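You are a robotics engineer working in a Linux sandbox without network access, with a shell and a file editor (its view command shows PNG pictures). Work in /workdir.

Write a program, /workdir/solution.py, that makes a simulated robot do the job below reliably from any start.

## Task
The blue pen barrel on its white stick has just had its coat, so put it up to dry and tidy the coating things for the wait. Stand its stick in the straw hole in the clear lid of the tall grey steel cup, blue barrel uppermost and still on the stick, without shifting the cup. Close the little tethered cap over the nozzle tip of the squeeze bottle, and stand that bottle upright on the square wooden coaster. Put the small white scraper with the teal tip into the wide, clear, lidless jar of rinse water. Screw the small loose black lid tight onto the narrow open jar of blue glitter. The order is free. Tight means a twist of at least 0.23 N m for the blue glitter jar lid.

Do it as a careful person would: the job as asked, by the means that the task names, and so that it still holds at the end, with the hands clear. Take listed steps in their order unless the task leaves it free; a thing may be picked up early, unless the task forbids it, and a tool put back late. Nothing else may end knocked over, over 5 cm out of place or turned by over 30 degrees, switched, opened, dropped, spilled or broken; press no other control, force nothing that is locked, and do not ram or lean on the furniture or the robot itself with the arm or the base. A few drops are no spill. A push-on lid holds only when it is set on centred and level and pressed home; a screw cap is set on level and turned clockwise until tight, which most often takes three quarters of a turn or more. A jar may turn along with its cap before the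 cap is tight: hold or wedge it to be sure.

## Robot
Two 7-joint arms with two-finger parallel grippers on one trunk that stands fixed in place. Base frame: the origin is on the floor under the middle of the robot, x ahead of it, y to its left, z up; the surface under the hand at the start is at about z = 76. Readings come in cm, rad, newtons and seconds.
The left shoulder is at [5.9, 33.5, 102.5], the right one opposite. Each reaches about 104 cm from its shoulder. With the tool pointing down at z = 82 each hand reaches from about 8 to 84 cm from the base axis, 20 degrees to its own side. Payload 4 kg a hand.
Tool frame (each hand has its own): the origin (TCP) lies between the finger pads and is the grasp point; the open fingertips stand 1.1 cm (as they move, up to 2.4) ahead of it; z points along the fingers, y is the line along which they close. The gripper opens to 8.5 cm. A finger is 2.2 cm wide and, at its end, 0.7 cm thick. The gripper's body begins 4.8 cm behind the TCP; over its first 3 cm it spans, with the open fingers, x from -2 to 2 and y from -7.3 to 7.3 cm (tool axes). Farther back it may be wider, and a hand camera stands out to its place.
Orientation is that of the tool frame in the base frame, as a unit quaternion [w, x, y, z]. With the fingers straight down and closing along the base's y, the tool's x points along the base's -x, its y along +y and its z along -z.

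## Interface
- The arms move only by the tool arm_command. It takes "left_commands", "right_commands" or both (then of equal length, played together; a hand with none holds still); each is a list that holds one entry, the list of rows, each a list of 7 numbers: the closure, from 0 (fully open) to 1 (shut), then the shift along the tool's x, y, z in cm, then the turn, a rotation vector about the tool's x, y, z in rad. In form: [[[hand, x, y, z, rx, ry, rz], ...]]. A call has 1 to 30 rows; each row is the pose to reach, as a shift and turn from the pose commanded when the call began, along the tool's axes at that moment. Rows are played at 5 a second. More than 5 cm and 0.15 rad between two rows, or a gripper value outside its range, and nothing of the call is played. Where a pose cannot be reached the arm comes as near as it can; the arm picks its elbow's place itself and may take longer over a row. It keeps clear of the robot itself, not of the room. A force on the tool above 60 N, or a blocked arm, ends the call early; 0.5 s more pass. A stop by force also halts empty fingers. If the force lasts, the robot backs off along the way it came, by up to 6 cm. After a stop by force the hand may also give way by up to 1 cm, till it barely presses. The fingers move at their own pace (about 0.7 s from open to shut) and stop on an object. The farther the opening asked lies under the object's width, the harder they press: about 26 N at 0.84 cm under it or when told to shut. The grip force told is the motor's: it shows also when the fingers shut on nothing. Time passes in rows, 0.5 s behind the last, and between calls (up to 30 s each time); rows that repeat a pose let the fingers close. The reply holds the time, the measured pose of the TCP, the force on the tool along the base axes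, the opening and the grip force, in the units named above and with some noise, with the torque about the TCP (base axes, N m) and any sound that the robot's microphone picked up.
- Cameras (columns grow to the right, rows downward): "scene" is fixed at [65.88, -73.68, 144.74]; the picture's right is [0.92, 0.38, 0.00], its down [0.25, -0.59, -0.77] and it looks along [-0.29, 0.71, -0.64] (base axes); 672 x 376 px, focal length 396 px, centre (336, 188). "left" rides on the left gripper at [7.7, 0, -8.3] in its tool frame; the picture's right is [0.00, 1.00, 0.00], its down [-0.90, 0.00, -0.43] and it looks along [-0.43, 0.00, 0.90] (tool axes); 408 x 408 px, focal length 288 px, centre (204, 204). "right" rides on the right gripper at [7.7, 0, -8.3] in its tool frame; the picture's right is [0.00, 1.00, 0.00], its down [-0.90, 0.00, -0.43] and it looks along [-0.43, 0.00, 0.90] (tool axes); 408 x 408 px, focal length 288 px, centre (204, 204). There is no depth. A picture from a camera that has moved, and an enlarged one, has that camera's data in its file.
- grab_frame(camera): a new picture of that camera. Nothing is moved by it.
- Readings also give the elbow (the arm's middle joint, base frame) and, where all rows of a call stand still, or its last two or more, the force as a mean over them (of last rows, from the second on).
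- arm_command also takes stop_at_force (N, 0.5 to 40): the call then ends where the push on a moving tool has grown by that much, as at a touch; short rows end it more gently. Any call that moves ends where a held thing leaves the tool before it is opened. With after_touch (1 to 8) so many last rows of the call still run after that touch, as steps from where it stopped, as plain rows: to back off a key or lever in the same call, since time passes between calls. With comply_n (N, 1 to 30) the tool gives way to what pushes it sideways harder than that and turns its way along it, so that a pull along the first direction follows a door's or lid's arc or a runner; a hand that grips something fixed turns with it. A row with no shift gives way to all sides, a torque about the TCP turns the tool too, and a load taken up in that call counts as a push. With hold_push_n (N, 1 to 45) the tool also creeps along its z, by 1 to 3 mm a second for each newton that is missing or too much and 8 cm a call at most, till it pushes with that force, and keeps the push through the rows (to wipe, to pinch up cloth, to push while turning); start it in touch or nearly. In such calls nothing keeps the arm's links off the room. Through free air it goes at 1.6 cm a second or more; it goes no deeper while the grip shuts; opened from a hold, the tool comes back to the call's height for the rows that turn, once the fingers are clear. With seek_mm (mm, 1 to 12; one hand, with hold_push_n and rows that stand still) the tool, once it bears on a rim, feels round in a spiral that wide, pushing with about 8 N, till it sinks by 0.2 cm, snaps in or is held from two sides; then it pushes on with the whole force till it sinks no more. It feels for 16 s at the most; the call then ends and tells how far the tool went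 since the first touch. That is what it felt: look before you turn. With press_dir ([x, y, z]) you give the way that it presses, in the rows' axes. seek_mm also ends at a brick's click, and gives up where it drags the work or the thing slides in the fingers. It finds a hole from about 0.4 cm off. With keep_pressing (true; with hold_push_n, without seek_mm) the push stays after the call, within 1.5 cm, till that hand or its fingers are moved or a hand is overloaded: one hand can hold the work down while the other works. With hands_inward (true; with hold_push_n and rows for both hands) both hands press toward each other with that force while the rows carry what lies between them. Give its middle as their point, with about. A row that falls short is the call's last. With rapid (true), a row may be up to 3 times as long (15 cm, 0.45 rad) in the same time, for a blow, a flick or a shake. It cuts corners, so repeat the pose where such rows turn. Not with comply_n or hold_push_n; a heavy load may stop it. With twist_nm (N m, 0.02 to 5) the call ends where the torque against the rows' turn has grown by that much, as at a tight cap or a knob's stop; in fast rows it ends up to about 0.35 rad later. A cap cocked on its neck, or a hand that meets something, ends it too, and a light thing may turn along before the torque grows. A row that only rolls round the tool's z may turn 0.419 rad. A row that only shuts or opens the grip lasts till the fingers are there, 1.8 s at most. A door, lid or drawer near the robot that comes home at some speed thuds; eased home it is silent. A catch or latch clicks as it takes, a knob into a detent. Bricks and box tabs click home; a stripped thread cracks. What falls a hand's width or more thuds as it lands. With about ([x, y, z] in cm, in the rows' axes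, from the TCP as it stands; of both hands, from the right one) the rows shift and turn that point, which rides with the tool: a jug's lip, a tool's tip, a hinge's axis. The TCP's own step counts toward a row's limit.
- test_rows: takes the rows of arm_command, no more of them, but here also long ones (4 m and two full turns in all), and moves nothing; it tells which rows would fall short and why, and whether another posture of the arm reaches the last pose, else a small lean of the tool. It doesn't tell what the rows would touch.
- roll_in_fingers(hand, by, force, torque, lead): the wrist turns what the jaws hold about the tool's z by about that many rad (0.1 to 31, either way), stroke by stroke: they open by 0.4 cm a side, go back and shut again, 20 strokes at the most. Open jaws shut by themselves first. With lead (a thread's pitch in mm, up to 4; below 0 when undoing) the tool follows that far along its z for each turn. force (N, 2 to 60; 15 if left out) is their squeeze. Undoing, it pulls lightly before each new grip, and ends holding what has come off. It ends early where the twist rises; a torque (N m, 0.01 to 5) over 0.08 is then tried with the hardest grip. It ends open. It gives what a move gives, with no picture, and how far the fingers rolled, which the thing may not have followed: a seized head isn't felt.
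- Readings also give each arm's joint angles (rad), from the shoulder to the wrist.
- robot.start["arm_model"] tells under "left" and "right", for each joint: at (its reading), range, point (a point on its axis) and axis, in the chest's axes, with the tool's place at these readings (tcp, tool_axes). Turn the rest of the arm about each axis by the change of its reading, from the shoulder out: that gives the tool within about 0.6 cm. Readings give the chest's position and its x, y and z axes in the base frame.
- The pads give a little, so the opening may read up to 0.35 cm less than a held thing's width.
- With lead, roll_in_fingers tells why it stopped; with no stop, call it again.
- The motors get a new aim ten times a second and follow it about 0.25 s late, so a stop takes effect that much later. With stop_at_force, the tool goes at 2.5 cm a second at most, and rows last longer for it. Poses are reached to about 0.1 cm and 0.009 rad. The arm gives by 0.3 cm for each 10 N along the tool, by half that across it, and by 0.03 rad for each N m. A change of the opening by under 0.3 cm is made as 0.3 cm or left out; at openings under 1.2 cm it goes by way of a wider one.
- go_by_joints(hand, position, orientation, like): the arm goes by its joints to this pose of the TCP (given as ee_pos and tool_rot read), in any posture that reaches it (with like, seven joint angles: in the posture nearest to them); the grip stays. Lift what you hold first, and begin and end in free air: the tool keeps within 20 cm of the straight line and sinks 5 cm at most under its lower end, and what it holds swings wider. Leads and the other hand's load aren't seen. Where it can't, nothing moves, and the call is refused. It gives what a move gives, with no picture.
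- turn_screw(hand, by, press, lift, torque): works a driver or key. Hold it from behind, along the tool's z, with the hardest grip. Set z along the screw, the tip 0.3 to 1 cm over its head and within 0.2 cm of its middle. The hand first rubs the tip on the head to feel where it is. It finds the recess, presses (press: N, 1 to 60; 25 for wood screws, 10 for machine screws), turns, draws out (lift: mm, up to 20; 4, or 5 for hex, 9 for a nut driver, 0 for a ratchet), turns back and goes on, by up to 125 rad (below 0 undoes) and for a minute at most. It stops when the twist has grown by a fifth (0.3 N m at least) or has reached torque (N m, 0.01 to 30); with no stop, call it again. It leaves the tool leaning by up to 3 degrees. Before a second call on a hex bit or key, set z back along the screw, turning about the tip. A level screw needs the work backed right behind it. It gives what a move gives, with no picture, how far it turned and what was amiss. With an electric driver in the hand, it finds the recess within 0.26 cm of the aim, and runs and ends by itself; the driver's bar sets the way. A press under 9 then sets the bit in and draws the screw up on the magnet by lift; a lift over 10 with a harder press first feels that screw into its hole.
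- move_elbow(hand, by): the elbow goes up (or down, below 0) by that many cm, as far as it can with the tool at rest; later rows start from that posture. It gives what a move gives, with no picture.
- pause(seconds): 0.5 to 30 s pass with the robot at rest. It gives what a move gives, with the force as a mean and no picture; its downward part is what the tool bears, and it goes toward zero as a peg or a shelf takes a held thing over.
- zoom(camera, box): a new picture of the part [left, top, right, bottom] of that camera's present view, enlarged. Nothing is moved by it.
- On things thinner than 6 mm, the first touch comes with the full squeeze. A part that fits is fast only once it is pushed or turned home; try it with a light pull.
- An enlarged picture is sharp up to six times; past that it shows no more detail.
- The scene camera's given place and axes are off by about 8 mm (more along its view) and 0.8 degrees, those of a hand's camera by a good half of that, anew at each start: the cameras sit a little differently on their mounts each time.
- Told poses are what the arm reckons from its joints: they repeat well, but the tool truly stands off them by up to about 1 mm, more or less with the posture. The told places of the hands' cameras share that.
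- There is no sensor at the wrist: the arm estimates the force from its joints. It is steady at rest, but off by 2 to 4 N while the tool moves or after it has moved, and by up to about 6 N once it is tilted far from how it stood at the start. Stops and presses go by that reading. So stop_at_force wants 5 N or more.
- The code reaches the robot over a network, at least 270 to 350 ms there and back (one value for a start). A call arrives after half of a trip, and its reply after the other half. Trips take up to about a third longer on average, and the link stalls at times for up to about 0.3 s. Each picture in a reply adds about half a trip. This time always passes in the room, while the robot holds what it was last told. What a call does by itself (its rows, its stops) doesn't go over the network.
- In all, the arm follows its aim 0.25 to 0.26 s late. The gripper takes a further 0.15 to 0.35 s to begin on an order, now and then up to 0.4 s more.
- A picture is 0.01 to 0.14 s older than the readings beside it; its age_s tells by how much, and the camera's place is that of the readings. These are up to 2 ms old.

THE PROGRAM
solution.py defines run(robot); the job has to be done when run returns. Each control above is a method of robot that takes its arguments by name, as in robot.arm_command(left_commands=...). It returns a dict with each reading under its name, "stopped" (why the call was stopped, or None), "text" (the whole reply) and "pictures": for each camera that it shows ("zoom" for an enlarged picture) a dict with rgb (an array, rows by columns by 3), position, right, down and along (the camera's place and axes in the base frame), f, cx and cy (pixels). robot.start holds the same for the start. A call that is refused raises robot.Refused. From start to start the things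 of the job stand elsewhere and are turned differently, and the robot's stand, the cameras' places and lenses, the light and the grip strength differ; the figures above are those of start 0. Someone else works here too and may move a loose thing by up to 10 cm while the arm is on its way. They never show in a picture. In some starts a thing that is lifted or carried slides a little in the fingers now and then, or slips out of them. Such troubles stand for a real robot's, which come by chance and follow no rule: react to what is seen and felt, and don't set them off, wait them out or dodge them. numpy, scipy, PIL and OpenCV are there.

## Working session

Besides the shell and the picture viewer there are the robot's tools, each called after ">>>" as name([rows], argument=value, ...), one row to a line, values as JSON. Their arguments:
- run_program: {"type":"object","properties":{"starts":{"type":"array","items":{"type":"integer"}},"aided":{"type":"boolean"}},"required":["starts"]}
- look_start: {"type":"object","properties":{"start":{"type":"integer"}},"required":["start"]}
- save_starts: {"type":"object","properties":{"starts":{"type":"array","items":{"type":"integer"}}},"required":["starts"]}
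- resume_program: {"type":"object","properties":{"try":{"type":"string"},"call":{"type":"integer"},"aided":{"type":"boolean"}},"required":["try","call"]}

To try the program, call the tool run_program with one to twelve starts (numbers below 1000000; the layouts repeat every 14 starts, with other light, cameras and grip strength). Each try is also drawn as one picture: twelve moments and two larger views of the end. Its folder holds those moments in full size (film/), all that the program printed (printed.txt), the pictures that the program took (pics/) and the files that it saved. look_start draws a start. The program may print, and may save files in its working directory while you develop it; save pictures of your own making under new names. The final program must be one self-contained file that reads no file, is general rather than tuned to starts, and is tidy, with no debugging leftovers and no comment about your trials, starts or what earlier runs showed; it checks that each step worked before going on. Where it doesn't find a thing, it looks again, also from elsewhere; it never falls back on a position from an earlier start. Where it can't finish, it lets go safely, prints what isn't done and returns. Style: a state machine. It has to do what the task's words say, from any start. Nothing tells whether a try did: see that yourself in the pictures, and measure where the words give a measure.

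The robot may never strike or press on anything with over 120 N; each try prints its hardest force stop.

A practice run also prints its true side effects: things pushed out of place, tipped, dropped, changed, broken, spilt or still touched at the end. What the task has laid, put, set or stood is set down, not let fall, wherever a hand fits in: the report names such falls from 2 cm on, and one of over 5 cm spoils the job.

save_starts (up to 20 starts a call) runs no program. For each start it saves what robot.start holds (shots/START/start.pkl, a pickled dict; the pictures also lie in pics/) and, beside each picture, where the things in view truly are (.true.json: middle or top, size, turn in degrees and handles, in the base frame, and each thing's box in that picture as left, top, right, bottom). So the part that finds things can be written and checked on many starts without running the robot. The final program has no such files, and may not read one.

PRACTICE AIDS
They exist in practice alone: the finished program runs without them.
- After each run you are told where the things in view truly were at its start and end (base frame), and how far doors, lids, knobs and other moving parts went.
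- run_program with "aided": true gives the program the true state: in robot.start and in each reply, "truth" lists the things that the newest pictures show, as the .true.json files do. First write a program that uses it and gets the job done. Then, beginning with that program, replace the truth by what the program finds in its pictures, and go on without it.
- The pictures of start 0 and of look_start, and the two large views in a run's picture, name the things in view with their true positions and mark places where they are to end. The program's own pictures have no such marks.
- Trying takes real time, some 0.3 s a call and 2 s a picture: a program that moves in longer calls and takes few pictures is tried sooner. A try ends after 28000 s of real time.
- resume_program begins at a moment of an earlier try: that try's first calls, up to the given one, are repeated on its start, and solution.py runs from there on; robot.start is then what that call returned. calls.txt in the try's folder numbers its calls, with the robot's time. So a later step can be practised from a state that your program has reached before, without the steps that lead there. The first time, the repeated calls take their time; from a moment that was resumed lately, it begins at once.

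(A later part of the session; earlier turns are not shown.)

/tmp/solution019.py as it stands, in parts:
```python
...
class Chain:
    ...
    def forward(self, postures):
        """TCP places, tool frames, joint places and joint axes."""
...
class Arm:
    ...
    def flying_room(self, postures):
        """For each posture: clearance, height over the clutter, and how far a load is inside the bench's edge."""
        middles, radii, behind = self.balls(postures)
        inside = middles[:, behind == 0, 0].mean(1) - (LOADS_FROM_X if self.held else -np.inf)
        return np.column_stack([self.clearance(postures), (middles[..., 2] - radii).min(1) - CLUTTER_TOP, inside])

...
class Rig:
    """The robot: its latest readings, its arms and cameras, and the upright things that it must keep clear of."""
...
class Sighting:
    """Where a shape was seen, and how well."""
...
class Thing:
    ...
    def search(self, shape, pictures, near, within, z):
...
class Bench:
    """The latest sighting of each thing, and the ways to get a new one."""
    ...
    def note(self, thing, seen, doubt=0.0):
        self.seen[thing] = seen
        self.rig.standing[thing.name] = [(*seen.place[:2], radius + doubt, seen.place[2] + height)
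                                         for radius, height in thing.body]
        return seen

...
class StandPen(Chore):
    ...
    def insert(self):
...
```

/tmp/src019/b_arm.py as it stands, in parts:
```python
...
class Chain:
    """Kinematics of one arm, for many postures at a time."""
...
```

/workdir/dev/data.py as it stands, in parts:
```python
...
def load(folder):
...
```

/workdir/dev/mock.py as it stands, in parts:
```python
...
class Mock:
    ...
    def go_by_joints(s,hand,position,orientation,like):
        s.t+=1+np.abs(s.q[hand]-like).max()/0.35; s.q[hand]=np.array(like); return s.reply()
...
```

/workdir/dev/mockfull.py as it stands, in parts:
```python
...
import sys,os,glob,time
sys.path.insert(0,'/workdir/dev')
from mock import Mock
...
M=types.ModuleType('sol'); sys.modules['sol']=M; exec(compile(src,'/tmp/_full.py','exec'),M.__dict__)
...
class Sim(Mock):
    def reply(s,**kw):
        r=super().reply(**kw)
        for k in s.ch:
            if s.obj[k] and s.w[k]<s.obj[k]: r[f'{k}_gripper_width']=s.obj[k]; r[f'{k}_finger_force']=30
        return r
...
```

```bash
cd /workdir; cat > dev/t_leg.py <<'E'
import sys; sys.path.insert(0,'/workdir/dev')
from mockfull import *
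sim=Sim(7); sim.obj={'left':0,'right':0}
a=np.array([0.134, 0.672, 0.55, 2.07, -1.7, 1.464, 2.615]); b=np.array([0.574, 0.272, -0.148, 1.698, -2.594, -0.733, 2.231])
sim.q={'left':np.array([0.953, -0.754, 0.932, 1.805, 0.431, 1.487, 0.49]),'right':a}; sim.w={'left':6,'right':5.67}
rig=M.Rig(sim); rig.readings=sim.reply(); bench=M.Bench(rig)
bench.note(M.BOTTLE,M.Sighting(None,np.array([64,-4.1,76.]),np.eye(3),1)); bench.note(M.CUP,M.Sighting(None,np.array([43,-10,76.]),np.eye(3),1))
rig.back_limit=91
arm=rig.right
print(arm.chain.low,arm.chain.high)
qs=np.linspace(a,b,21); P,F,_,_=arm.chain.forward(qs); R=arm.flying_room(qs)
for p,f,r in zip(P,F,R): print(p,f[:,2],r)
E
python3 dev/t_leg.py
python3 - <<'E'
import re,glob
import numpy as np
print(len(glob.glob('/workdir/runs/*/trace.txt')))
for f in sorted(glob.glob('/workdir/runs/*/trace.txt')):
    for l in open(f):
        m=re.search(r'dq=([\d.]+)',l)
        if m and float(m.group(1))>0.06: print(f[14:26],l[:60],m.group(1))
        if 'REFUSED' in l: print(f[14:26],l[:260].strip())
E
```

```text
[-3.05 -2.2  -3.05  0.03 -3.05 -2.04 -3.05] [3.05 2.2  3.05 2.53 3.05 2.04 3.05]
[ 56.99 -17.05  97.58] [ 0.44  0.83 -0.36] [6.05 6.05  inf]
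[ 58.97 -16.55  97.22] [ 0.48  0.79 -0.39] [6.69 6.1   inf]
[ 60.9  -16.09  97.1 ] [ 0.52  0.75 -0.42] [7.73 6.32  inf]
[ 62.72 -15.64  97.2 ] [ 0.55  0.71 -0.44] [6.92 6.49  inf]
[ 64.39 -15.19  97.47] [ 0.59  0.66 -0.46] [6.07 6.68  inf]
[ 65.89 -14.75  97.9 ] [ 0.63  0.62 -0.48] [5.51 7.04  inf]
[ 67.17 -14.3   98.45] [ 0.66  0.57 -0.49] [5.16 7.54  inf]
[ 68.21 -13.83  99.09] [ 0.69  0.52 -0.5 ] [5.09 8.14  inf]
[ 68.99 -13.35  99.77] [ 0.71  0.48 -0.51] [5.2 8.8 inf]
[ 69.48 -12.85 100.46] [ 0.73  0.43 -0.53] [5.37 9.5   inf]
[ 69.68 -12.31 101.15] [ 0.75  0.39 -0.54] [ 5.53 10.19   inf]
[ 69.58 -11.74 101.8 ] [ 0.76  0.34 -0.56] [ 5.61 10.87   inf]
[ 69.15 -11.14 102.41] [ 0.76  0.3  -0.58] [ 5.59 11.5    inf]
[ 68.4  -10.49 102.94] [ 0.75  0.26 -0.6 ] [ 5.5  12.07   inf]
[ 67.33  -9.8  103.42] [ 0.74  0.23 -0.63] [ 5.42 12.58   inf]
[ 65.93  -9.08 103.82] [ 0.73  0.19 -0.66] [ 5.48 13.02   inf]
[ 64.2   -8.33 104.17] [ 0.71  0.16 -0.69] [ 5.79 13.39   inf]
[ 62.15  -7.56 104.48] [ 0.68  0.14 -0.72] [ 6.15 13.71   inf]
[ 59.78  -6.8  104.76] [ 0.64  0.11 -0.76] [ 7. 14. inf]
[ 57.1   -6.07 105.04] [ 0.6   0.09 -0.79] [ 8.57 14.27   inf]
[ 54.14  -5.4  105.34] [ 0.56  0.07 -0.83] [10.79 14.55   inf]
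69
007_start0/t [5 t=19.7] go_ l p=[57.91 18.64 98.81] F=[-0.2  0.7  1.6] T= 0.07
007_start5/t [1 t=3.6] go_ r p=[ 29.95 -49.95 112.  ] F=[ 0.1 -0.5 -1.9]  0.11
007_start5/t [5 t=13.0] go_ l p=[63.46  2.77 89.79] F=[1.6 1.5 1. ] T=[-0 0.07
007_start5/t [14] go_by_joints REFUSED it found no way there; nothing moved
007_start5/t [16] go_by_joints REFUSED it found no way there; nothing moved
007_start8/t [10 t=22.8] go_ r p=[ 65.59 -30.29 122.36] F=[ 0.6 -2.5 -1.4 0.08
009_start0/t [5 t=13.4] go_ l p=[ 48.22  17.1  107.07] F=[0.2 1.2 0.5] T= 0.08
009_start0/t [35 t=91.8] go_ r p=[ 27.32  11.82 105.23] F=[-0.4  0.7  0.4 0.09
009_start0/t [102 t=296.1] go_ l p=[48.37  7.78 93.34] F=[ 0.8 -0.2  0.6] 0.10
009_start0/t [118 t=345.4] go_ l p=[27.93  9.44 93.92] F=[0.1 1.3 0.5] T= 0.07
009_start0/t [144 t=464.7] go_ l p=[ 21.04  27.73 109.58] F=[1.8 0.6 0.6] 0.54
009_start2/t [5 t=11.0] go_ l p=[ 42.57  19.29 105.03] F=[-2.2  1.3 -1.5] 0.10
009_start2/t [15 t=29.9] go_ r p=[ 42.17 -19.27 105.86] F=[-1.  -2.4 -1.1 0.09
009_start2/t [86 t=260.3] go_ l p=[ 41.78   7.95 106.7 ] F=[-1.9  0.3  1. 0.07
009_start2/t [88 t=264.6] go_ l p=[ 29.72   8.52 113.55] F=[-0.2 -0.5 -0. 0.07
009_start2/t [92 t=270.2] go_ l p=[ 30.    49.98 112.  ] F=[-2.3 -0.2  0. 0.07
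009_start2/t [97 t=294.3] go_ r p=[ 52.91 -12.39 108.8 ] F=[-0.8 -3.7  0. 0.09
009_start2/t [128 t=386.7] go_ l p=[43.98 10.32 91.55] F=[ 0.6  0.5 -0.5] 0.11
009_start2/t [174 t=541.0] go_ l p=[ 52.81  18.14 111.6 ] F=[-2.5 -2.1 -0 0.09
009_start2/t [178 t=615.7] go_ l p=[35.54  8.08 93.89] F=[ 0.7  0.2 -0.5] 0.07
009_start2/t [223 t=761.8] go_ r p=[ 69.76  -1.58 106.09] F=[ 0.  -1.5 -1 0.16
009_start2/t [280 t=935.9] go_ l p=[ 29.99  49.95 111.99] F=[0.6 1.5 0. ] 0.07
009_start2/t [321 t=1067.1] go_ l p=[ 30.01  50.   112.02] F=[-0.2  0.5 - 0.08
009_start2/t [324 t=1074.9] go_ l p=[ 49.08  17.75 105.72] F=[-1.3  0.2 - 0.13
009_start5/t [14 t=28.8] go_ r p=[ 42.18 -19.28 105.76] F=[-0.5 -0.7 -2.4 0.10
009_start5/t [22 t=54.1] go_ l p=[35.28 14.93 99.56] F=[1.7 1.7 1.4] T=[- 0.07
009_start7/t [1 t=2.9] go_ r p=[ 29.99 -50.01 112.04] F=[-0.7 -0.9  1.8]  0.10
009_start7/t [16 t=30.9] go_ r p=[ 42.51 -19.2  105.11] F=[-3.1 -0.8 -0.5 0.07
009_start7/t [17 t=34.2] go_ r p=[ 48.24 -17.03 107.04] F=[-2.8 -1.8  0.5 0.08
009_start7/t [53 t=135.8] go_ r p=[ 29.08 -21.05 106.73] F=[ 0.1 -2.9 -0. 0.07
009_start7/t [85 t=237.7] go_ l p=[ 29.7    8.54 113.5 ] F=[ 1.4 -1.1  0. 0.07
009_start7/t [101 t=287.0] go_ l p=[ 33.2   29.27 108.38] F=[ 1.  -0.1  1 0.10
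010_start0/t [16 t=34.8] go_ r p=[ 47.42 -16.04 107.02] F=[-0.4 -0.1  1.1 0.14
010_start0/t [27 t=79.1] go_ l p=[ 22.87 -15.97  87.64] F=[-0.8  0.7 -0.6 0.07
010_start0/t [59 t=166.5] go_ r p=[ 29.96 -49.98 111.99] F=[ 1.7  1.  -0. 0.18
010_start0/t [66 t=181.0] go_ r p=[ 36.97 -24.52 107.81] F=[1.3 0.6 3.3]  0.10
010_start0/t [108 t=308.7] go_ l p=[ 47.83  18.33 106.69] F=[1.1 0.9 0.3] 0.18
010_start0/t [156 t=439.3] go_ l p=[ 30.    50.05 112.01] F=[ 1.9 -0.4  0 0.07
010_start0/t [157 t=442.8] go_ r p=[ 46.39 -12.06 108.48] F=[0.  0.6 0.3] 0.11
010_start3/t [1 t=4.0] go_ r p=[ 29.96 -50.03 111.98] F=[ 1.1  1.2 -0.6]  0.18
010_start3/t [4 t=11.8] go_ l p=[ 44.2   13.53 109.69] F=[ 1.7 -0.8 -1.5] 0.07
010_start3/t [51 t=155.7] go_ r p=[ 23.07 -23.53  94.61] F=[-0.7  1.4  1. 0.08
010_start3/t [97 t=274.2] go_ l p=[ 29.99  50.02 112.04] F=[-1.1 -0.7 -0. 0.14
010_start3/t [109 t=308.2] go_ r p=[ 60.15 -11.81 105.36] F=[ 0.7  2.7 -1 0.07
010_start3/t [114 t=321.8] go_ r p=[ 64.94 -13.16 101.54] F=[0.4 0.2 0.8] 0.07
010_start3/t [120 t=342.3] go_ r p=[ 54.89  -4.23 103.89] F=[1.9 1.9 0.3] 0.12
010_start3/t [182 t=476.7] go_ r p=[ 29.97 -50.02 112.03] F=[ 0.  -0.2  0 0.13
010_start3/t [192 t=505.2] go_ r p=[ 32.27 -23.44 104.69] F=[-0.4  0.9 -0 0.07
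010_start3/t [206 t=553.8] go_ r p=[ 29.95 -50.03 112.02] F=[ 0.8  1.2 -0 0.10
010_start3/t [242 t=671.6] go_ l p=[ 13.24   3.52 118.3 ] F=[-1.2 -3.6 -4 0.94
010_start3/t [249 t=700.9] go_ l p=[ 13.2    3.51 118.36] F=[-0.7 -4.9 -3 0.98
010_start3/t [256 t=730.1] go_ l p=[ 13.39   3.41 118.3 ] F=[-1.3 -4.4 -3 0.96
010_start3/t [263 t=758.0] go_ l p=[ 17.91   1.42 108.95] F=[-0.7 -3.8 -2 0.18
010_start4/t [2 t=6.8] go_ l p=[ 37.49  22.56 101.63] F=[ 3.  -1.4 -0.1]  0.07
010_start4/t [84 t=239.4] go_ l p=[ 47.75  18.33 106.67] F=[ 1.3 -0.1  1. 0.23
010_start4/t [137 t=387.5] go_ l p=[ 34.95  25.66 103.83] F=[ 2.2 -0.1 -0 0.07
010_start4/t [200 t=574.2] go_ r p=[ 46.52 -12.57 106.16] F=[-0.3  1.7 -1 0.07
010_start4/t [215 t=624.2] go_ l p=[ 44.73  12.14 106.51] F=[ 3.8 -3.2 -0 0.21
010_start4/t [228 t=669.7] go_ l p=[ 25.17   7.78 103.8 ] F=[0.6 0.7 0. ] 0.07
010_start4/t [230 t=672.3] go_ l p=[ 34.57  23.03 105.47] F=[ 1.1 -1.4  0 0.07
010_start4/t [234 t=686.7] go_ r p=[ 21.89 -22.69  96.62] F=[ 2.1 -1.7 -0 0.09
010_start4/t [275 t=800.2] go_ l p=[ 32.54  10.98 113.45] F=[ 1.9  0.2 -1 0.07
010_start4/t [332 t=977.9] go_ l p=[ 32.87  41.42 107.06] F=[ 1.2 -0.1  0 0.07
010_start4/t [359 t=1051.2] go_ r p=[ 28.91 -16.27  99.01] F=[ 0.3 -1.9   0.07
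010_start4/t [458 t=1330.1] go_ r p=[ 31.61  -7.92 108.77] F=[ 1.2 -1.    0.10
010_start4/t [461 t=1337.2] go_ r p=[ 33.64  -7.86 113.66] F=[ 2.9 -2.3   0.12
010_start5/t [4 t=11.0] go_ l p=[ 44.12  13.52 109.88] F=[1.9 2.8 0.5] T= 0.08
010_start5/t [14 t=29.6] go_ r p=[ 40.46 -19.85 104.81] F=[-0.1 -0.9 -1.3 0.10
010_start5/t [32] go_by_joints REFUSED it found no way there; nothing moved
010_start5/t [97 t=278.9] go_ l p=[ 47.76  18.31 106.65] F=[2.5 1.  1.3]  0.21
010_start5/t [122 t=354.3] go_ r p=[27.06 -8.81 99.24] F=[ 0.1  0.1 -1.7] 0.09
010_start5/t [201 t=587.0] go_ l p=[ 29.94  49.98 112.05] F=[2.2 0.5 2.2] 0.07
010_start5/t [218 t=644.4] go_ l p=[ 19.18   0.89 113.7 ] F=[2.7 0.8 2.3] 0.08
011_start15/ [14 t=29.8] go_ r p=[ 40.4  -19.83 104.73] F=[-0.4 -0.7 -0.5 0.11
011_start15/ [37 t=100.5] go_ l p=[ 47.78  18.34 106.71] F=[1.3 0.2 0.6]  0.27
011_start15/ [63 t=175.4] go_ l p=[ 33.98  23.   103.12] F=[-0.9  1.1 -2. 0.07
011_start15/ [147 t=393.0] go_ r p=[ 33.38 -21.95 104.81] F=[-0.2 -1.6 -0 0.07
011_start15/ [209 t=579.4] go_ l p=[47.39 36.   90.89] F=[1.3 5.2 3.1] T= 0.12
011_start15/ [232 t=643.8] go_ l p=[ 44.75  12.15 106.49] F=[2.7 4.3 3.5] 0.07
011_start17/ [1 t=4.8] go_ r p=[ 29.96 -50.05 111.97] F=[-1.2 -1.1 -1.1]  0.15
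011_start17/ [4 t=11.9] go_ l p=[ 40.24  19.82 104.94] F=[ 0.4 -1.5  0.8] 0.08
011_start17/ [183 t=521.1] go_ l p=[ 43.4    9.92 118.79] F=[-0.3 -1.1  1 0.12
011_start17/ [199 t=567.8] go_ l p=[ 40.93  12.28 106.43] F=[ 3.3 -0.9  1 0.50
011_start18/ [1 t=3.2] go_ r p=[ 29.91 -50.   111.96] F=[-1.2  0.2 -0.3]  0.12
011_start18/ [12 t=27.1] go_ r p=[ 37.53 -22.49 101.63] F=[-2.1  1.5 -1.1 0.08
011_start18/ [34 t=100.5] go_ r p=[51.23 14.68 97.45] F=[-0.6  2.1 -1.1]  0.08
011_start18/ [43 t=126.4] go_ r p=[ 29.97 -50.04 112.04] F=[0.5 1.  0.3]  0.13
011_start18/ [166 t=476.8] go_ l p=[ 44.79  12.2  106.46] F=[ 1.7  2.9 -0 0.19
011_start20/ [14 t=30.2] go_ r p=[ 40.34 -19.77 104.76] F=[-0.8 -2.5  0.2 0.11
011_start20/ [34 t=106.3] go_ l p=[ 30.04  49.91 111.96] F=[-0.5  0.5  0. 0.13
011_start20/ [61 t=184.8] go_ l p=[31.17 31.72 99.14] F=[ 0.8 -0.2 -1.7]  0.07
011_start20/ [62 t=188.5] go_ r p=[ 33.44 -29.25 103.65] F=[-0.3 -2.   1. 0.09
011_start20/ [113 t=363.4] go_ l p=[ 41.77   8.06 106.69] F=[ 1.1  0.1 -1 0.08
011_start20/ [191 t=581.1] go_ l p=[ 58.08  14.52 102.38] F=[ 0.8 -0.1 -0 0.10
011_start20/ [256 t=776.4] go_ r p=[ 49.28 -24.92  98.58] F=[0.  0.1 1.1] 0.09
011_start20/ [270 t=821.9] go_ l p=[ 44.57  11.91 106.51] F=[ 1.7  1.4 -1 0.25
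012_start21/ [1 t=3.1] go_ r p=[ 29.97 -50.   112.  ] F=[ 1.8  0.  -1.7]  0.10
012_start21/ [12 t=25.9] go_ r p=[ 37.49 -22.54 101.66] F=[-1.2 -1.   1.5 0.07
012_start21/ [51 t=141.0] go_ r p=[ 46.7  -19.44 108.79] F=[-0.9 -1.1 -0. 0.26
012_start21/ [52 t=144.5] go_ r p=[ 33.72   0.94 103.84] F=[-1.8 -1.3  2. 0.10
012_start21/ [113 t=300.9] go_ r p=[ 55.37 -11.99 100.56] F=[-0.5  0.5  1 0.07
012_start21/ [116 t=311.1] go_ r p=[ 54.76  11.29 103.34] F=[-1.7  0.5  3 0.13
012_start21/ [154 t=413.2] go_ l p=[56.93 57.06 95.28] F=[-0.8 -0.8 -0.7] 0.08
012_start21/ [163 t=437.1] go_ l p=[ 51.36  25.75 113.01] F=[ 0.2 -1.4  0 0.14
012_start21/ [195 t=548.0] go_ l p=[ 17.72   1.66 109.02] F=[-0.4 -0.9  0 0.17
012_start21/ [206 t=577.6] go_ r p=[ 29.95 -50.05 112.04] F=[0.5 1.4 0.9] 0.07
012_start22/ [1 t=3.5] go_ r p=[ 30.   -50.   111.95] F=[ 0.1  0.9 -0.1]  0.08
012_start22/ [14 t=29.7] go_ r p=[ 44.11 -13.53 109.92] F=[-0.3  1.  -0.8 0.08
012_start22/ [15 t=32.9] go_ r p=[ 47.39 -15.99 107.02] F=[-0.2  0.   0.6 0.13
012_start22/ [36 t=100.3] go_ l p=[ 9.95 52.74 97.44] F=[ 2.   1.  -0.1]  0.24
012_start22/ [43 t=122.0] go_ r p=[30.71 38.03 98.77] F=[-0.6  0.9  0. ]  0.07
012_start22/ [103 t=270.3] go_ l p=[ 30.    50.04 112.01] F=[ 4.2 -0.6 -1 0.09
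012_start22/ [116 t=308.9] go_ r p=[ 58.53 -24.82  93.52] F=[-0.4  0.1  1 0.14
012_start22/ [117 t=313.1] go_ r p=[ 48.51 -13.71 105.35] F=[ 0.7 -0.8  0 0.10
012_start22/ [184 t=526.3] go_ l p=[ 44.71  12.23 106.5 ] F=[1.8 1.2 0.7] 0.24
012_start23/ [5 t=12.2] go_ l p=[ 44.15  13.6  109.83] F=[-0.1  2.9  2.9] 0.07
012_start23/ [6 t=15.4] go_ l p=[ 47.49  16.   107.05] F=[-0.3  1.9  1.6] 0.14
012_start23/ [15 t=31.1] go_ r p=[ 40.31 -19.75 104.75] F=[-1.1 -0.8 -1.8 0.11
012_start23/ [134 t=365.9] go_ r p=[ 35.39 -19.98  91.9 ] F=[-1.   0.6 -1 0.08
012_start23/ [136 t=373.2] go_ r p=[ 46.93 -15.66 108.45] F=[-1.3 -2.8  0 0.08
012_start23/ [185 t=516.7] go_ l p=[ 46.49  22.8  111.54] F=[-0.6  1.4  1 0.11
012_start23/ [187 t=521.9] go_ l p=[ 29.98  50.02 111.99] F=[ 0.6 -0.5 -1 0.20
012_start23/ [216 t=609.4] go_ l p=[ 17.79   1.53 109.01] F=[0.8 0.8 2.9] 0.20
012_start24/ [5 t=11.3] go_ l p=[ 40.64  19.74 104.15] F=[ 0.6 -0.9 -2. ] 0.07
012_start24/ [125 t=322.4] go_ r p=[ 64.75 -10.78 105.85] F=[ 2.9  1.7 -0 0.07
012_start24/ [145 t=376.3] go_ l p=[ 42.74  60.04 102.96] F=[0.2 0.1 1.8] 0.18
012_start24/ [154 t=400.5] go_ l p=[ 59.85  43.54 127.99] F=[ 0.5 -0.2 -0 0.13
012_start24/ [171 t=454.1] go_ l p=[ 48.11  38.92 112.98] F=[ 1.3 -1.2 -0 0.07
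012_start24/ [173 t=460.6] go_ r p=[ 48.9  -31.62  99.75] F=[ 0.6 -0.8  0 0.08
012_start24/ [185 t=503.1] go_ l p=[ 41.91  12.71 109.08] F=[ 0.7  0.9 -2 0.78
012_start25/ [3 t=21.5] go_ l p=[ 37.52  22.51 101.66] F=[-1.4  1.   0.6] 0.08
012_start25/ [15 t=45.4] go_ r p=[ 40.46 -19.84 104.74] F=[-1.4 -2.1  1.4 0.11
012_start25/ [210 t=571.0] go_ r p=[ 29.97 -50.02 111.96] F=[ 0.6 -2.4 -0 0.10
012_start25/ [211 t=575.2] go_ l p=[ 47.79  20.23 106.42] F=[-0.5  1.3 -0 0.07
012_start25/ [219 t=598.9] go_ l p=[ 30.01  50.04 112.02] F=[ 1.9 -1.   1 0.08
012_start25/ [235 t=654.3] go_ l p=[ 32.88   8.94 103.49] F=[ 0.6  0.4 -0 0.09
012_start26/ [14 t=28.9] go_ r p=[ 40.54 -19.8  104.5 ] F=[ 1.  -1.2 -0.4 0.13
012_start26/ [52 t=141.8] go_ r p=[ 71.78  -6.17 106.2 ] F=[ 2.7 -0.5  0. 0.11
012_start26/ [113 t=290.4] go_ l p=[ 65.19  19.72 102.41] F=[0.1 1.  0. ] 0.12
012_start26/ [114 t=293.5] go_ l p=[ 62.46  13.12 105.36] F=[ 0.7  1.2 -0 0.07
012_start26/ [129 t=336.4] go_ l p=[ 64.9   19.87 102.27] F=[-0.1 -0.3 -0 0.10
012_start26/ [156 t=408.2] go_ r p=[ 48.01 -12.4  102.89] F=[ 1.3 -0.5  1 0.07
012_start26/ [159 t=418.6] go_ l p=[ 42.07   7.18 106.46] F=[0.2 1.2 0.6] 0.10
012_start26/ [164 t=436.5] go_ l p=[ 50.88   9.22 106.16] F=[ 0.1  1.3 -2 0.09
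012_start27/ [14 t=30.3] go_ r p=[ 40.65 -19.76 104.36] F=[ 2.1  0.9 -2.4 0.14
012_start27/ [47 t=133.2] go_ l p=[40.47 18.56 99.59] F=[ 1.4  0.3 -1.2]  0.11
012_start27/ [220 t=598.3] go_ l p=[ 31.9   -4.09 113.9 ] F=[ 2.2 -1.  -0 0.08
012_start30/ [36 t=105.0] go_ r p=[38.93 18.69 97.47] F=[-0.7  1.7 -0.2]  0.07
012_start30/ [45 t=131.1] go_ r p=[ 30.   -50.   111.99] F=[1.3 0.8 0.5]  0.18
012_start30/ [136 t=378.4] go_ r p=[47.04  8.66 99.02] F=[ 1.6 -0.5 -1.4] 0.10
012_start30/ [138 t=383.9] go_ r p=[ 48.57  -7.8  105.71] F=[ 1.6 -0.2 -1 0.09
012_start30/ [171] go_by_joints REFUSED it found no way there; nothing moved
012_start30/ [172 t=473.8] go_ l p=[ 64.89  -6.06 114.86] F=[-3.1 -1.2 -4 0.09
012_start30/ [173] go_by_joints REFUSED it found no way there; nothing moved
012_start30/ [174 t=476.6] go_ l p=[ 65.66 -10.06 120.39] F=[-1.7 -0.5 -3 0.10
013_start31/ [1 t=3.7] go_ r p=[ 29.97 -50.   112.01] F=[-1.2  0.   1. ]  0.09
013_start31/ [221 t=628.2] go_ l p=[ 41.12  11.2  110.26] F=[0.2 0.2 2.2] 0.19
013_start32/ [4 t=10.5] go_ l p=[ 40.17  19.83 105.03] F=[ 0.8  0.5 -0.7] 0.08
013_start32/ [5 t=14.6] go_ l p=[ 47.41  16.02 106.96] F=[0.2 0.6 0.6] T= 0.08
013_start32/ [34 t=98.2] go_ r p=[51.48 14.84 97.45] F=[ 0.1 -1.6  0. ] T 0.08
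013_start32/ [44 t=126.4] go_ r p=[ 30.   -49.99 111.98] F=[0.1 1.1 0.2]  0.12
013_start32/ [137 t=386.8] go_ l p=[ 41.64   0.23 102.89] F=[1.  0.3 0.3] 0.07
013_start32/ [161 t=453.7] go_ r p=[ 46.55 -12.57 106.18] F=[-1.8  0.6 -0 0.11
013_start32/ [164 t=466.4] go_ r p=[ 47.71 -15.57 106.47] F=[-0.7 -0.7 -1 0.07
013_start32/ [187 t=545.2] go_ l p=[ 44.87  12.07 106.47] F=[ 0.6 -1.7  0 0.20
013_start33/ [14 t=31.2] go_ r p=[ 40.34 -19.82 104.72] F=[-2.   1.5 -2.4 0.10
013_start33/ [32 t=97.1] go_ l p=[ 39.23  25.55 107.18] F=[-2.9  1.8 -0.6 0.30
013_start33/ [56 t=167.9] go_ r p=[ 24.68   6.86 100.11] F=[-1.   1.7 -1. 0.10
013_start33/ [121 t=331.5] go_ r p=[  8.32  -5.18 100.28] F=[-1.2  2.7  0 0.10
013_start33/ [124 t=339.1] go_ r p=[ 23.68 -13.84 102.03] F=[-1.6  1.1 -1 0.08
013_start33/ [125 t=341.5] go_ r p=[ 46.16  -9.14 105.64] F=[-2.3 -0.3  0 0.22
013_start33/ [179 t=512.4] go_ l p=[ 29.96  50.03 112.07] F=[-0.5 -0.3 -0 0.08
013_start33/ [181 t=518.4] go_ r p=[ 29.91 -50.   111.97] F=[1.4 1.3 0.1] 0.07
< truncated lines 197-389 >
....0] go_ r p=[ 62.03 -12.48 120.29] F=[-5.6 -1.5   0.07
015_start12/ [539 t=1477.2] go_ l p=[ 12.65  11.32 104.82] F=[0.9 0.3 0.2 0.07
015_start12/ [542 t=1489.2] go_ l p=[41.24  8.49 98.79] F=[ 3.1 -0.1  2.  0.16
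015_start12/ [557 t=1539.9] go_ l p=[ 29.1   13.73 110.05] F=[ 3.1 -0.7   0.08
015_start12/ [560 t=1545.7] go_ l p=[ 16.9   19.22 106.54] F=[ 2.  -0.6   0.07
015_start3/t [1 t=3.9] go_ r p=[ 30.03 -50.02 111.98] F=[ 1.5  0.7 -0.5]  0.18
015_start3/t [14 t=30.1] go_ r p=[ 44.15 -13.55 109.63] F=[ 2.4  1.6 -0.1 0.08
015_start3/t [15 t=33.2] go_ r p=[ 47.44 -15.96 107.02] F=[2.5 2.5 0.1] T 0.10
015_start3/t [43 t=116.1] go_ l p=[ 47.79  18.33 106.68] F=[-2.  -3.2 -2. 0.19
015_start3/t [65 t=176.8] go_ l p=[ 18.59  20.97 111.03] F=[-0.5 -2.5 -3. 0.07
015_start3/t [142 t=376.4] go_ r p=[ 29.99 -50.02 112.04] F=[-1.4  1.2 -0 0.16
015_start3/t [157 t=409.5] go_ r p=[ 29.02 -21.29 113.71] F=[2.3 2.2 0.1] 0.07
015_start3/t [173 t=451.0] go_ l p=[ 29.79  41.56 114.05] F=[-0.8 -0.8 -0 0.07
015_start3/t [191 t=503.9] go_ r p=[ 69.43   2.68 108.88] F=[1.8 2.4 1.5] 0.10
015_start3/t [236 t=626.4] go_ l p=[ 29.93  50.   111.98] F=[-0.8 -5.1 -2 0.11
015_start3/t [304 t=819.3] go_ r p=[ 42.48 -25.2   99.7 ] F=[ 1.7  1.1 -0 0.24
015_start3/t [314 t=850.7] go_ r p=[ 42.56 -15.42 112.63] F=[3.6 1.1 0.3] 0.13
015_start3/t [316 t=860.3] go_ l p=[ 44.83  12.18 106.52] F=[ 2.4 -3.2 -4 0.20
015_start3/t [327 t=895.9] go_ l p=[ 24.79   0.23 115.25] F=[-0.2 -2.8 -3 0.07
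015_start3/t [330 t=903.3] go_ l p=[ 14.38  24.92 111.95] F=[ 0.8 -3.9 -3 0.08
015_start3/t [346 t=936.4] go_ r p=[ 46.53 -20.79 107.65] F=[2.3 2.1 0. ] 0.09
015_start3/t [361 t=980.0] go_ l p=[ 48.69  12.82 106.38] F=[-2.1 -3.1 -0 0.09
015_start3/t [368 t=998.6] go_ r p=[ 32.36 -22.59 105.89] F=[ 2.5 -0.5  1 0.07
015_start5/t [4 t=10.3] go_ l p=[ 40.77  19.8  103.96] F=[ 0.4  1.2 -0.9] 0.07
015_start5/t [14 t=29.9] go_ r p=[ 40.34 -19.89 104.76] F=[-1.8 -0.4 -2.8 0.10
015_start5/t [37 t=95.0] go_ l p=[ 30.06  49.97 111.98] F=[-0.7  0.   0.1 0.08
015_start5/t [42 t=115.9] go_ l p=[ 47.82  18.36 106.69] F=[ 0.1  0.1 -0. 0.24
015_start5/t [64 t=179.2] go_ l p=[31.7  20.59 95.49] F=[-1.5  3.3  0.1]  0.07
015_start5/t [101 t=307.0] go_ l p=[ 25.08  37.64 100.6 ] F=[-1.   1.7  0 0.20
015_start5/t [155 t=450.8] go_ l p=[ 30.1   49.94 112.01] F=[-0.9  0.5  1 0.09
015_start5/t [239 t=673.3] go_ r p=[  8.12  -5.11 100.25] F=[ 0.2 -0.6 -2 0.11
015_start5/t [242 t=680.6] go_ r p=[ 23.66 -13.7  102.03] F=[ 0.3 -2.  -1 0.08
015_start5/t [243 t=683.1] go_ r p=[ 46.11  -9.01 105.68] F=[-0.3 -2.2 -1 0.22
015_start5/t [245 t=687.7] go_ r p=[ 56.11 -12.53  98.32] F=[-0.7 -0.7 -3 0.07
015_start5/t [333 t=936.3] go_ l p=[ 32.64  11.01 113.46] F=[1.7 0.4 0.1] 0.07
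015_start5/t [342 t=956.9] go_ r p=[ 35.05 -16.12 113.81] F=[-0.6  0.4 -1 0.07
015_start5/t [349] go_by_joints REFUSED it found no way there; nothing moved
015_start5/t [351] go_by_joints REFUSED it found no way there; nothing moved
015_start5/t [353] go_by_joints REFUSED it found no way there; nothing moved
015_start5/t [355] go_by_joints REFUSED it found no way there; nothing moved
015_start5/t [369 t=1024.6] go_ r p=[ 37.36 -30.46 104.6 ] F=[-0.5  0.7 - 0.07
015_start5/t [376 t=1039.5] go_ r p=[ 26.67 -38.06 113.66] F=[ 1.2 -0.8 - 0.07
015_start5/t [378 t=1057.4] go_ r p=[ 43.11 -28.21 103.53] F=[-0.1 -1.7 - 0.07
015_start5/t [412 t=1143.0] go_ r p=[ 15.17 -11.2  114.88] F=[ 0.7 -3.4 - 0.84
015_start5/t [429 t=1203.8] go_ l p=[ 40.8   12.18 106.42] F=[1.6 0.  3.7 0.36
015_start5/t [443 t=1246.4] go_ l p=[ 39.4   34.51 111.53] F=[1.6 0.3 2.  0.09
015_start5/t [464 t=1298.3] go_ r p=[ 60.83   2.13 138.58] F=[-1.2 -2.4 - 0.07
015_start5/t [472 t=1325.7] go_ l p=[48.46 44.76 98.37] F=[2.7 1.3 4.2] T 0.11
015_start7/t [1 t=2.9] go_ r p=[ 30.01 -50.   112.01] F=[-0.7 -0.9  1.5]  0.10
015_start7/t [6 t=14.7] go_ l p=[ 47.43  16.05 107.01] F=[ 0.3  0.4 -0.2] 0.08
015_start7/t [15 t=31.0] go_ r p=[ 39.44 -20.03 105.54] F=[-2.9 -1.  -0.4 0.07
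015_start7/t [16 t=35.2] go_ r p=[ 47.43 -15.95 107.07] F=[-3.1 -1.4 -0.7 0.13
015_start7/t [147 t=407.1] go_ r p=[ 35.57 -30.65 107.92] F=[ 0.7 -1.6  0 0.07
015_start7/t [228 t=635.5] go_ l p=[ 51.43 -20.35 104.5 ] F=[1.5 0.7 0.7] 0.11
015_start7/t [250 t=694.6] go_ l p=[ 68.42  56.29 112.08] F=[ 1.5  0.  -1 0.08
015_start7/t [288 t=808.1] go_ l p=[ 49.34  22.76 106.16] F=[ 1.   0.6 -0 0.24
015_start7/t [294 t=825.0] go_ r p=[ 46.63 -28.85  99.75] F=[-0.5 -1.3  1 0.09
015_start7/t [319 t=893.6] go_ l p=[ 36.57 -20.7  123.54] F=[1.4 2.4 1.2] 0.13
015_start7/t [320 t=898.0] go_ l p=[ 37.03   6.07 114.42] F=[ 0.7 -1.8  1 0.12
015_start7/t [327 t=910.5] go_ r p=[ 43.18 -25.14 106.31] F=[-1.8 -1.8  0 0.09
015_start7/t [333 t=937.4] go_ r p=[ 15.41 -11.13 114.95] F=[-2.1 -4.   0 0.50
015_start7/t [351 t=998.9] go_ l p=[ 41.    11.08 110.29] F=[1.3 1.5 3.6] 0.10
016_start43/ [13 t=39.5] go_ r p=[ 37.52 -22.54 101.62] F=[-4.4  0.6  1.4 0.09
016_start43/ [212 t=585.7] go_ l p=[ 29.95  49.99 112.02] F=[ 0.2 -0.6  0 0.07
016_start43/ [226 t=622.4] go_ r p=[ 33.36 -23.82 106.  ] F=[-0.8 -1.5  1 0.10
016_start43/ [263 t=723.8] go_ r p=[ 29.99 -50.02 112.05] F=[0.3 0.6 0.5] 0.09
016_start43/ [268 t=740.9] go_ l p=[ 50.73  19.36 106.18] F=[-1.4 -0.2  0 0.13
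016_start44/ [1 t=3.0] go_ r p=[ 29.92 -50.03 112.04] F=[ 1.2 -0.5  1.4]  0.11
016_start44/ [12 t=27.2] go_ r p=[ 37.46 -22.54 101.59] F=[ 1.1  0.2 -0.5 0.07
016_start44/ [51 t=143.2] go_ l p=[39.91 26.74 99.49] F=[-0.2 -1.8  0.6]  0.07
016_start44/ [112 t=304.1] go_ r p=[ 48.57  -7.64 105.69] F=[0.8 2.4 0.5] 0.12
016_start44/ [122 t=334.1] go_ r p=[ 56.34   0.7  102.29] F=[ 0.6  0.1 -1 0.07
016_start44/ [130 t=354.8] go_ r p=[ 66.43  -0.99 104.85] F=[ 0.4  2.9 -0 0.07
016_start44/ [191 t=530.1] go_ l p=[ 61.44  46.   105.27] F=[-0.5 -1.7  1 0.08
016_start44/ [195 t=545.1] go_ l p=[ 23.1    2.75 113.7 ] F=[-0.7 -2.3 -0 0.45
016_start45/ [14 t=29.8] go_ r p=[ 40.38 -19.82 104.69] F=[ 1.   3.1 -1.  0.10
016_start45/ [192 t=524.7] go_ l p=[ 46.95   9.83 111.6 ] F=[ 0.2 -1.3  1 0.09
016_start45/ [220 t=620.3] go_ l p=[ 41.05  11.09 110.24] F=[0.6 0.  2.6] 0.18
016_start46/ [4 t=10.8] go_ l p=[ 39.49  20.05 105.66] F=[-1.2  1.2 -0.1] 0.07
016_start46/ [5 t=15.1] go_ l p=[ 47.45  16.   107.01] F=[-0.6  3.4  0.1] 0.13
016_start46/ [160 t=435.4] go_ r p=[ 72.79 -50.15 115.01] F=[-1.3 -3.  -1 0.07
016_start46/ [200 t=566.6] go_ l p=[ 44.9   12.13 106.42] F=[-4.2  4.4  0 0.22
016_start46/ [211 t=602.1] go_ l p=[ 24.56   0.91 115.28] F=[-1.5  5.  -0 0.07
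016_start47/ [5 t=11.1] go_ l p=[ 40.45  19.81 104.74] F=[-0.8  0.4 -1. ] 0.11
016_start47/ [16 t=34.8] go_ r p=[ 47.41 -15.97 107.03] F=[ 1.8 -0.2  1.3 0.11
016_start47/ [47 t=128.3] go_ r p=[ 25.17   6.58 100.06] F=[2.5 0.2 1.7]  0.09
016_start47/ [108 t=273.9] go_ r p=[  8.51 -15.06 104.17] F=[ 1.   1.3 -0 0.16
016_start47/ [111 t=281.7] go_ r p=[ 23.74 -13.83 102.1 ] F=[-0.1  1.3  2 0.08
016_start47/ [112 t=284.1] go_ r p=[ 45.98  -9.05 105.73] F=[ 1.8 -0.8  0 0.22
016_start47/ [156 t=410.4] go_ l p=[ 29.98  50.02 112.01] F=[ 0.1  0.3 -1 0.07
016_start47/ [171 t=457.8] go_ l p=[ 30.    49.97 112.02] F=[ 1.3 -0.4 -0 0.09
016_start47/ [174 t=467.7] go_ l p=[ 48.5   21.21 106.42] F=[-0.3 -0.1  0 0.07
016_start48/ [5 t=14.1] go_ l p=[ 47.45  15.99 107.  ] F=[-0.3  2.   1.9] 0.12
016_start48/ [175 t=492.4] go_ l p=[ 48.87  11.99 106.51] F=[1.3 2.4 0. ] 0.13
016_start48/ [198 t=573.2] go_ l p=[ 44.54  10.96 110.3 ] F=[2.6 3.4 3.3] 0.48
016_start48/ [200 t=582.2] go_ l p=[ 29.81  -3.07 113.83] F=[0.7 3.9 1.3] 0.08
016_start49/ [14 t=30.2] go_ r p=[ 40.21 -19.83 104.96] F=[ 1.9  1.8 -2.3 0.08
016_start49/ [15 t=34.2] go_ r p=[ 47.37 -15.97 107.07] F=[ 0.3  2.8 -2.1 0.10
016_start49/ [52 t=142.4] go_ r p=[ 46.78 -19.7  108.86] F=[ 1.6  2.7 -1. 0.26
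016_start49/ [117 t=314.4] go_ r p=[ 54.78  11.02 103.48] F=[ 1.9  4.  -4 0.13
016_start49/ [146 t=401.9] go_ l p=[ 80.49   7.61 101.22] F=[-0.3  0.   0 0.07
016_start49/ [151 t=421.5] go_ l p=[ 51.16 -20.38 104.46] F=[0.1 0.3 0.5] 0.11
016_start49/ [170 t=465.7] go_ l p=[58.17 41.81 99.57] F=[-0.7  0.4  1.7] 0.11
016_start49/ [196 t=542.4] go_ l p=[ 50.53  16.42 106.13] F=[ 0.1 -0.7 -1 0.11
016_start49/ [198 t=546.9] go_ l p=[ 47.26  17.35 100.85] F=[ 0.9 -1.9  0 0.07
016_start50/ [12 t=33.9] go_ r p=[ 34.27 -26.97 106.8 ] F=[ 1.1 -0.6 -1.1 0.07
016_start50/ [13 t=38.6] go_ r p=[ 37.54 -22.55 101.65] F=[0.8 0.1 0.8] T 0.07
016_start50/ [27 t=84.9] go_ r p=[ 33.86 -24.54 105.16] F=[-0.7 -0.7 -1.  0.10
016_start50/ [56 t=171.5] go_ r p=[ 24.65 -19.81 105.99] F=[ 0.3  1.3 -1. 0.08
016_start50/ [105 t=291.3] go_ l p=[ 29.99  50.05 111.98] F=[-0.5 -0.3  0 0.10
016_start50/ [119 t=330.4] go_ r p=[ 48.68 -13.73 105.37] F=[ 0.1 -2.5 -2 0.08
016_start50/ [137 t=386.7] go_ r p=[ 48.54 -13.73 105.37] F=[-0.3 -0.6 -1 0.10
016_start50/ [170 t=474.1] go_ r p=[ 30.01 -50.01 111.97] F=[ 0.6 -1.  -1 0.07
016_start50/ [193 t=553.4] go_ l p=[ 44.68  12.24 106.49] F=[2.5 0.9 1.9] 0.23
016_start51/ [1 t=2.9] go_ r p=[ 29.95 -50.03 111.99] F=[0.  0.7 0.8] T=[ 0.12
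016_start51/ [5 t=11.3] go_ l p=[ 40.78  19.8  103.96] F=[-0.7  0.7  3. ] 0.15
016_start51/ [6 t=15.2] go_ l p=[ 47.45  15.96 107.03] F=[-1.1  0.1  4.6] 0.08
016_start51/ [15 t=31.5] go_ r p=[ 39.41 -20.03 105.55] F=[ 0.9 -1.8 -0.4 0.07
016_start51/ [168 t=452.0] go_ r p=[ 50.34 -12.35 105.36] F=[1.3 0.1 1.6] 0.09
016_start51/ [187 t=502.1] go_ l p=[ 29.91  50.02 112.02] F=[-1.3  0.6  1 0.08
016_start52/ [5 t=14.6] go_ l p=[ 47.46  16.   107.02] F=[-1.3 -0.8 -0.7] 0.07
016_start52/ [156 t=425.8] go_ l p=[ 49.6   16.3  111.54] F=[ 0.8  1.3 -1 0.10
016_start52/ [161 t=437.3] go_ r p=[ 29.97 -49.99 111.98] F=[-0.6  1.  -0 0.11
016_start52/ [162 t=441.2] go_ l p=[ 50.93  15.25 106.45] F=[ 0.6 -0.5  0 0.16
016_start53/ [34 t=97.1] go_ r p=[ 57.04  19.72 134.62] F=[1.6 0.2 0.9] T 0.07
016_start53/ [35 t=101.6] go_ r p=[35.32 50.78 97.65] F=[ 2.7 -0.3 -0.3]  0.07
016_start53/ [45 t=132.2] go_ r p=[32.14 42.59 96.98] F=[1.3 0.  0.7] T=[ 0.07
016_start53/ [136 t=378.7] go_ r p=[ 30.05 -49.95 112.02] F=[ 0.3 -0.1  0 0.09
016_start53/ [219 t=632.7] go_ l p=[23.74 13.28 96.96] F=[ 1.7  0.4 -0.4] 0.07
016_start54/ [1 t=3.0] go_ r p=[ 29.98 -49.99 111.93] F=[ 0.   0.  -1.9]  0.10
016_start54/ [5 t=14.1] go_ l p=[ 47.45  15.97 107.08] F=[-2.4 -1.1  0.3] 0.13
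016_start54/ [14 t=30.9] go_ r p=[ 39.45 -20.14 105.66] F=[ 1.2  0.1 -1.1 0.07
016_start54/ [15 t=35.1] go_ r p=[ 47.49 -16.   107.08] F=[ 0.  -1.7 -2.4 0.13
016_start54/ [44 t=126.5] go_ l p=[36.34 11.46 98.83] F=[-0.7 -0.4  0.9]  0.08
016_start54/ [53 t=149.1] go_ r p=[ 71.75  -6.17 106.25] F=[-0.4  1.5 -0. 0.09
016_start54/ [129 t=362.0] go_ l p=[ 43.87   9.52 106.14] F=[-3.4 -1.6  0 0.14
016_start54/ [141 t=390.3] go_ r p=[ 74.71 -40.62 115.49] F=[-2.1  0.9 -4 0.07
016_start54/ [160 t=449.9] go_ l p=[53.34 17.27 98.43] F=[-1.7 -3.4 -0.1] 0.07
016_start54/ [164 t=463.3] go_ l p=[50.79  0.5  99.43] F=[-1.7 -1.  -0.1] 0.11
016_start54/ [167 t=470.7] go_ l p=[ 46.06  36.99 112.95] F=[-3.7 -0.3 -2 0.11
016_start54/ [181 t=517.0] go_ l p=[ 40.99  11.1  110.32] F=[-2.2 -2.5 -1 0.20
017_start1/t [12 t=38.8] go_ r p=[ 37.46 -22.53 101.71] F=[ 0.  -1.4  1.4 0.08
017_start1/t [60 t=141.0] go_ l p=[ 35.97  34.64 104.1 ] F=[-1.4  1.3  1. 0.21
017_start1/t [63 t=149.4] go_ l p=[ 47.79  18.34 106.68] F=[-0.5  0.4 -0. 0.20
017_start1/t [74 t=184.1] go_ r p=[ 50.45  -8.5  108.79] F=[-0.8 -1.2  0. 0.10
017_start2/t [5 t=12.4] go_ l p=[ 44.12  13.51 109.63] F=[-2.8 -0.5 -2.3] 0.07
017_start2/t [15 t=31.8] go_ r p=[ 40.41 -19.88 104.81] F=[-2.5 -0.9 -2.6 0.10
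017_start2/t [16 t=35.8] go_ r p=[ 47.4  -15.97 107.09] F=[-0.8 -1.3 -2.1 0.13
017_start2/t [24 t=71.3] go_ r p=[ 49.74 -10.61 105.69] F=[-1.5 -2.6 -2.9 0.14
017_start2/t [50 t=125.5] go_ l p=[ 35.91  34.62 104.04] F=[-1.4  0.2 -0. 0.13
017_start2/t [53 t=134.1] go_ l p=[ 47.83  18.38 106.7 ] F=[-1.8 -0.2 -1. 0.25
017_start3/t [1 t=4.1] go_ r p=[ 29.97 -50.03 111.97] F=[ 1.6  1.8 -0.5]  0.18
017_start3/t [5 t=15.3] go_ l p=[ 47.37  16.01 107.05] F=[-0.4 -1.9 -3.1] 0.12
017_start3/t [62 t=136.8] go_ l p=[ 36.08  34.78 104.07] F=[-0.5 -0.5 -1. 0.17
017_start3/t [65 t=145.4] go_ l p=[ 47.77  18.35 106.71] F=[-1.4 -2.6 -2. 0.16
017_start3/t [72 t=161.7] go_ r p=[ 60.46 -44.06 120.38] F=[2.  1.  1.9]  0.18
017_start3/t [108 t=257.7] go_ r p=[ 29.97 -50.04 111.97] F=[ 2.4  0.  -0 0.12
017_start3/t [110 t=266.8] go_ l p=[69.24 -2.98 91.08] F=[-1.  -2.5 -4.6] 0.07
017_start3/t [137 t=310.7] go_ l p=[ 29.99  50.01 112.01] F=[ 0.  -0.9 -1 0.07
017_start3/t [150 t=335.9] go_ r p=[ 46.15 -27.99 106.24] F=[2.2 0.9 0.8] 0.08
017_start3/t [183 t=426.7] go_ r p=[ 29.99 -50.01 112.05] F=[ 0.6  1.9 -1 0.12
017_start4/t [2 t=6.9] go_ l p=[ 37.45  22.53 101.66] F=[ 2.4 -1.5 -0.3]  0.08
017_start4/t [21 t=67.8] go_ l p=[ 47.72   4.46 106.05] F=[ 2.1 -2.1  0.8 0.08
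017_start4/t [65 t=159.7] go_ l p=[ 41.76   7.97 106.63] F=[ 0.7 -1.9  1. 0.09
017_start4/t [81 t=202.7] go_ l p=[ 46.58   3.34 106.14] F=[ 2.7 -0.4  0. 0.12
017_start4/t [126 t=295.9] go_ l p=[ 29.99  50.04 111.93] F=[ 1.7 -0.2 -0 0.08
017_start5/t [14 t=30.0] go_ r p=[ 40.3  -19.81 104.78] F=[-2.7  0.6 -1.5 0.10
017_start5/t [52 t=123.2] go_ l p=[ 36.04  34.77 104.11] F=[1.3 2.2 1.4]  0.14
017_start5/t [55 t=131.8] go_ l p=[ 47.82  18.3  106.69] F=[ 3.1  1.3 -0. 0.14
017_start5/t [64 t=152.3] go_ r p=[ 50.47  -8.56 108.83] F=[-0.6 -1.1 -2. 0.10
017_start5/t [159 t=354.8] go_ l p=[ 29.82  41.52 114.02] F=[ 0.6 -0.9  0 0.07
017_start5/t [172 t=392.5] go_ r p=[ 46.79 -12.03 105.68] F=[ 0.3 -1.1 -1 0.07
017_start5/t [216 t=475.0] go_ l p=[ 30.  50. 112.] F=[0.6 0.4 2.1] T=[ 0 0.09
017_start5/t [217 t=477.1] go_ r p=[ 46.5   -5.31 103.3 ] F=[ 0.2 -2.6 -3 0.09
017_start7/t [1 t=3.0] go_ r p=[ 29.94 -50.04 111.99] F=[-0.8 -1.   1.1]  0.10
017_start7/t [15 t=31.0] go_ r p=[ 39.39 -20.05 105.56] F=[-3.3 -1.1 -0.8 0.07
017_start7/t [16 t=35.3] go_ r p=[ 47.41 -15.97 107.04] F=[-3.  -1.5 -0.3 0.12
018_start1/t [12 t=38.9] go_ r p=[ 37.53 -22.56 101.63] F=[ 0.2 -1.6  0.8 0.08
018_start1/t [69 t=139.2] go_ l p=[38.08 45.04 96.86] F=[ 0.8  0.1 -2. ]  0.07
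018_start2/t [5 t=12.4] go_ l p=[ 44.17  13.5  109.56] F=[-3.1 -0.5 -2. ] 0.12
018_start2/t [15 t=32.0] go_ r p=[ 40.32 -19.86 104.79] F=[-2.  -0.3 -3.7 0.10
018_start2/t [24 t=72.0] go_ r p=[ 49.75 -10.65 105.64] F=[ 1.7 -1.5 -2.  0.18
018_start2/t [75 t=154.2] go_ l p=[ 35.93  34.69 104.14] F=[-1.8  0.4  0. 0.19
018_start2/t [78 t=162.8] go_ l p=[ 47.82  18.33 106.69] F=[-1.6 -0.6 -1. 0.20
018_start2/t [141 t=333.0] go_ l p=[ 32.24  15.46 113.37] F=[-1.4 -0.4  0 0.08
018_start2/t [158 t=380.0] go_ l p=[ 34.12  30.68 105.07] F=[-3.2  0.1 -0 0.23
018_start2/t [167 t=398.8] go_ r p=[ 38.74 -28.55 103.72] F=[-1.7 -3.   0 0.07
018_start3/t [1 t=3.8] go_ r p=[ 30.03 -50.   112.03] F=[ 1.7  0.7 -0.4]  0.12
018_start5/t [14 t=30.3] go_ r p=[ 40.37 -19.79 104.76] F=[-0.8 -0.4 -1.4 0.10
018_start5/t [78 t=156.1] go_ l p=[ 41.22  12.21 118.78] F=[1.1 3.4 1.1]  0.11
```

```bash
cd /workdir; cat > dev/leg.py <<'E'

import pickle
np.set_printoptions(precision=2, suppress=True, linewidth=220)
PIECES = 10
def run(robot):
    if "arm_model" not in robot.start:
        robot.start["arm_model"] = MODEL
    chain = Chain(robot.start["arm_model"]["right"], np.array(robot.start["chest position"]))
    a = np.array(robot.start["right_joint angles"]); b = np.array([0.574, 0.272, -0.148, 1.698, -2.594, -0.733, 2.231])
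    for q in np.linspace(a, b, PIECES + 1)[1:]:
        p, f, _, _ = chain.forward(q)
        r = robot.go_by_joints(hand="right", position=p[0].tolist(), like=q.tolist(), orientation=np.roll(Rotation.from_matrix(f[0]).as_quat(), 1).tolist())
        print(r["clock"], r["right_ee_pos"], np.array(r["right_joint angles"]) - q, r.get("heard"), r["stopped"])
E
python3 - <<'E' > dev/model.py
import pickle
print("MODEL =", repr(pickle.load(open('/workdir/shots/7/start.pkl','rb'))['arm_model']))
E
cat src/a_base.py src/b_arm.py dev/model.py dev/leg.py > solution.py
```

```text
(no output)
```

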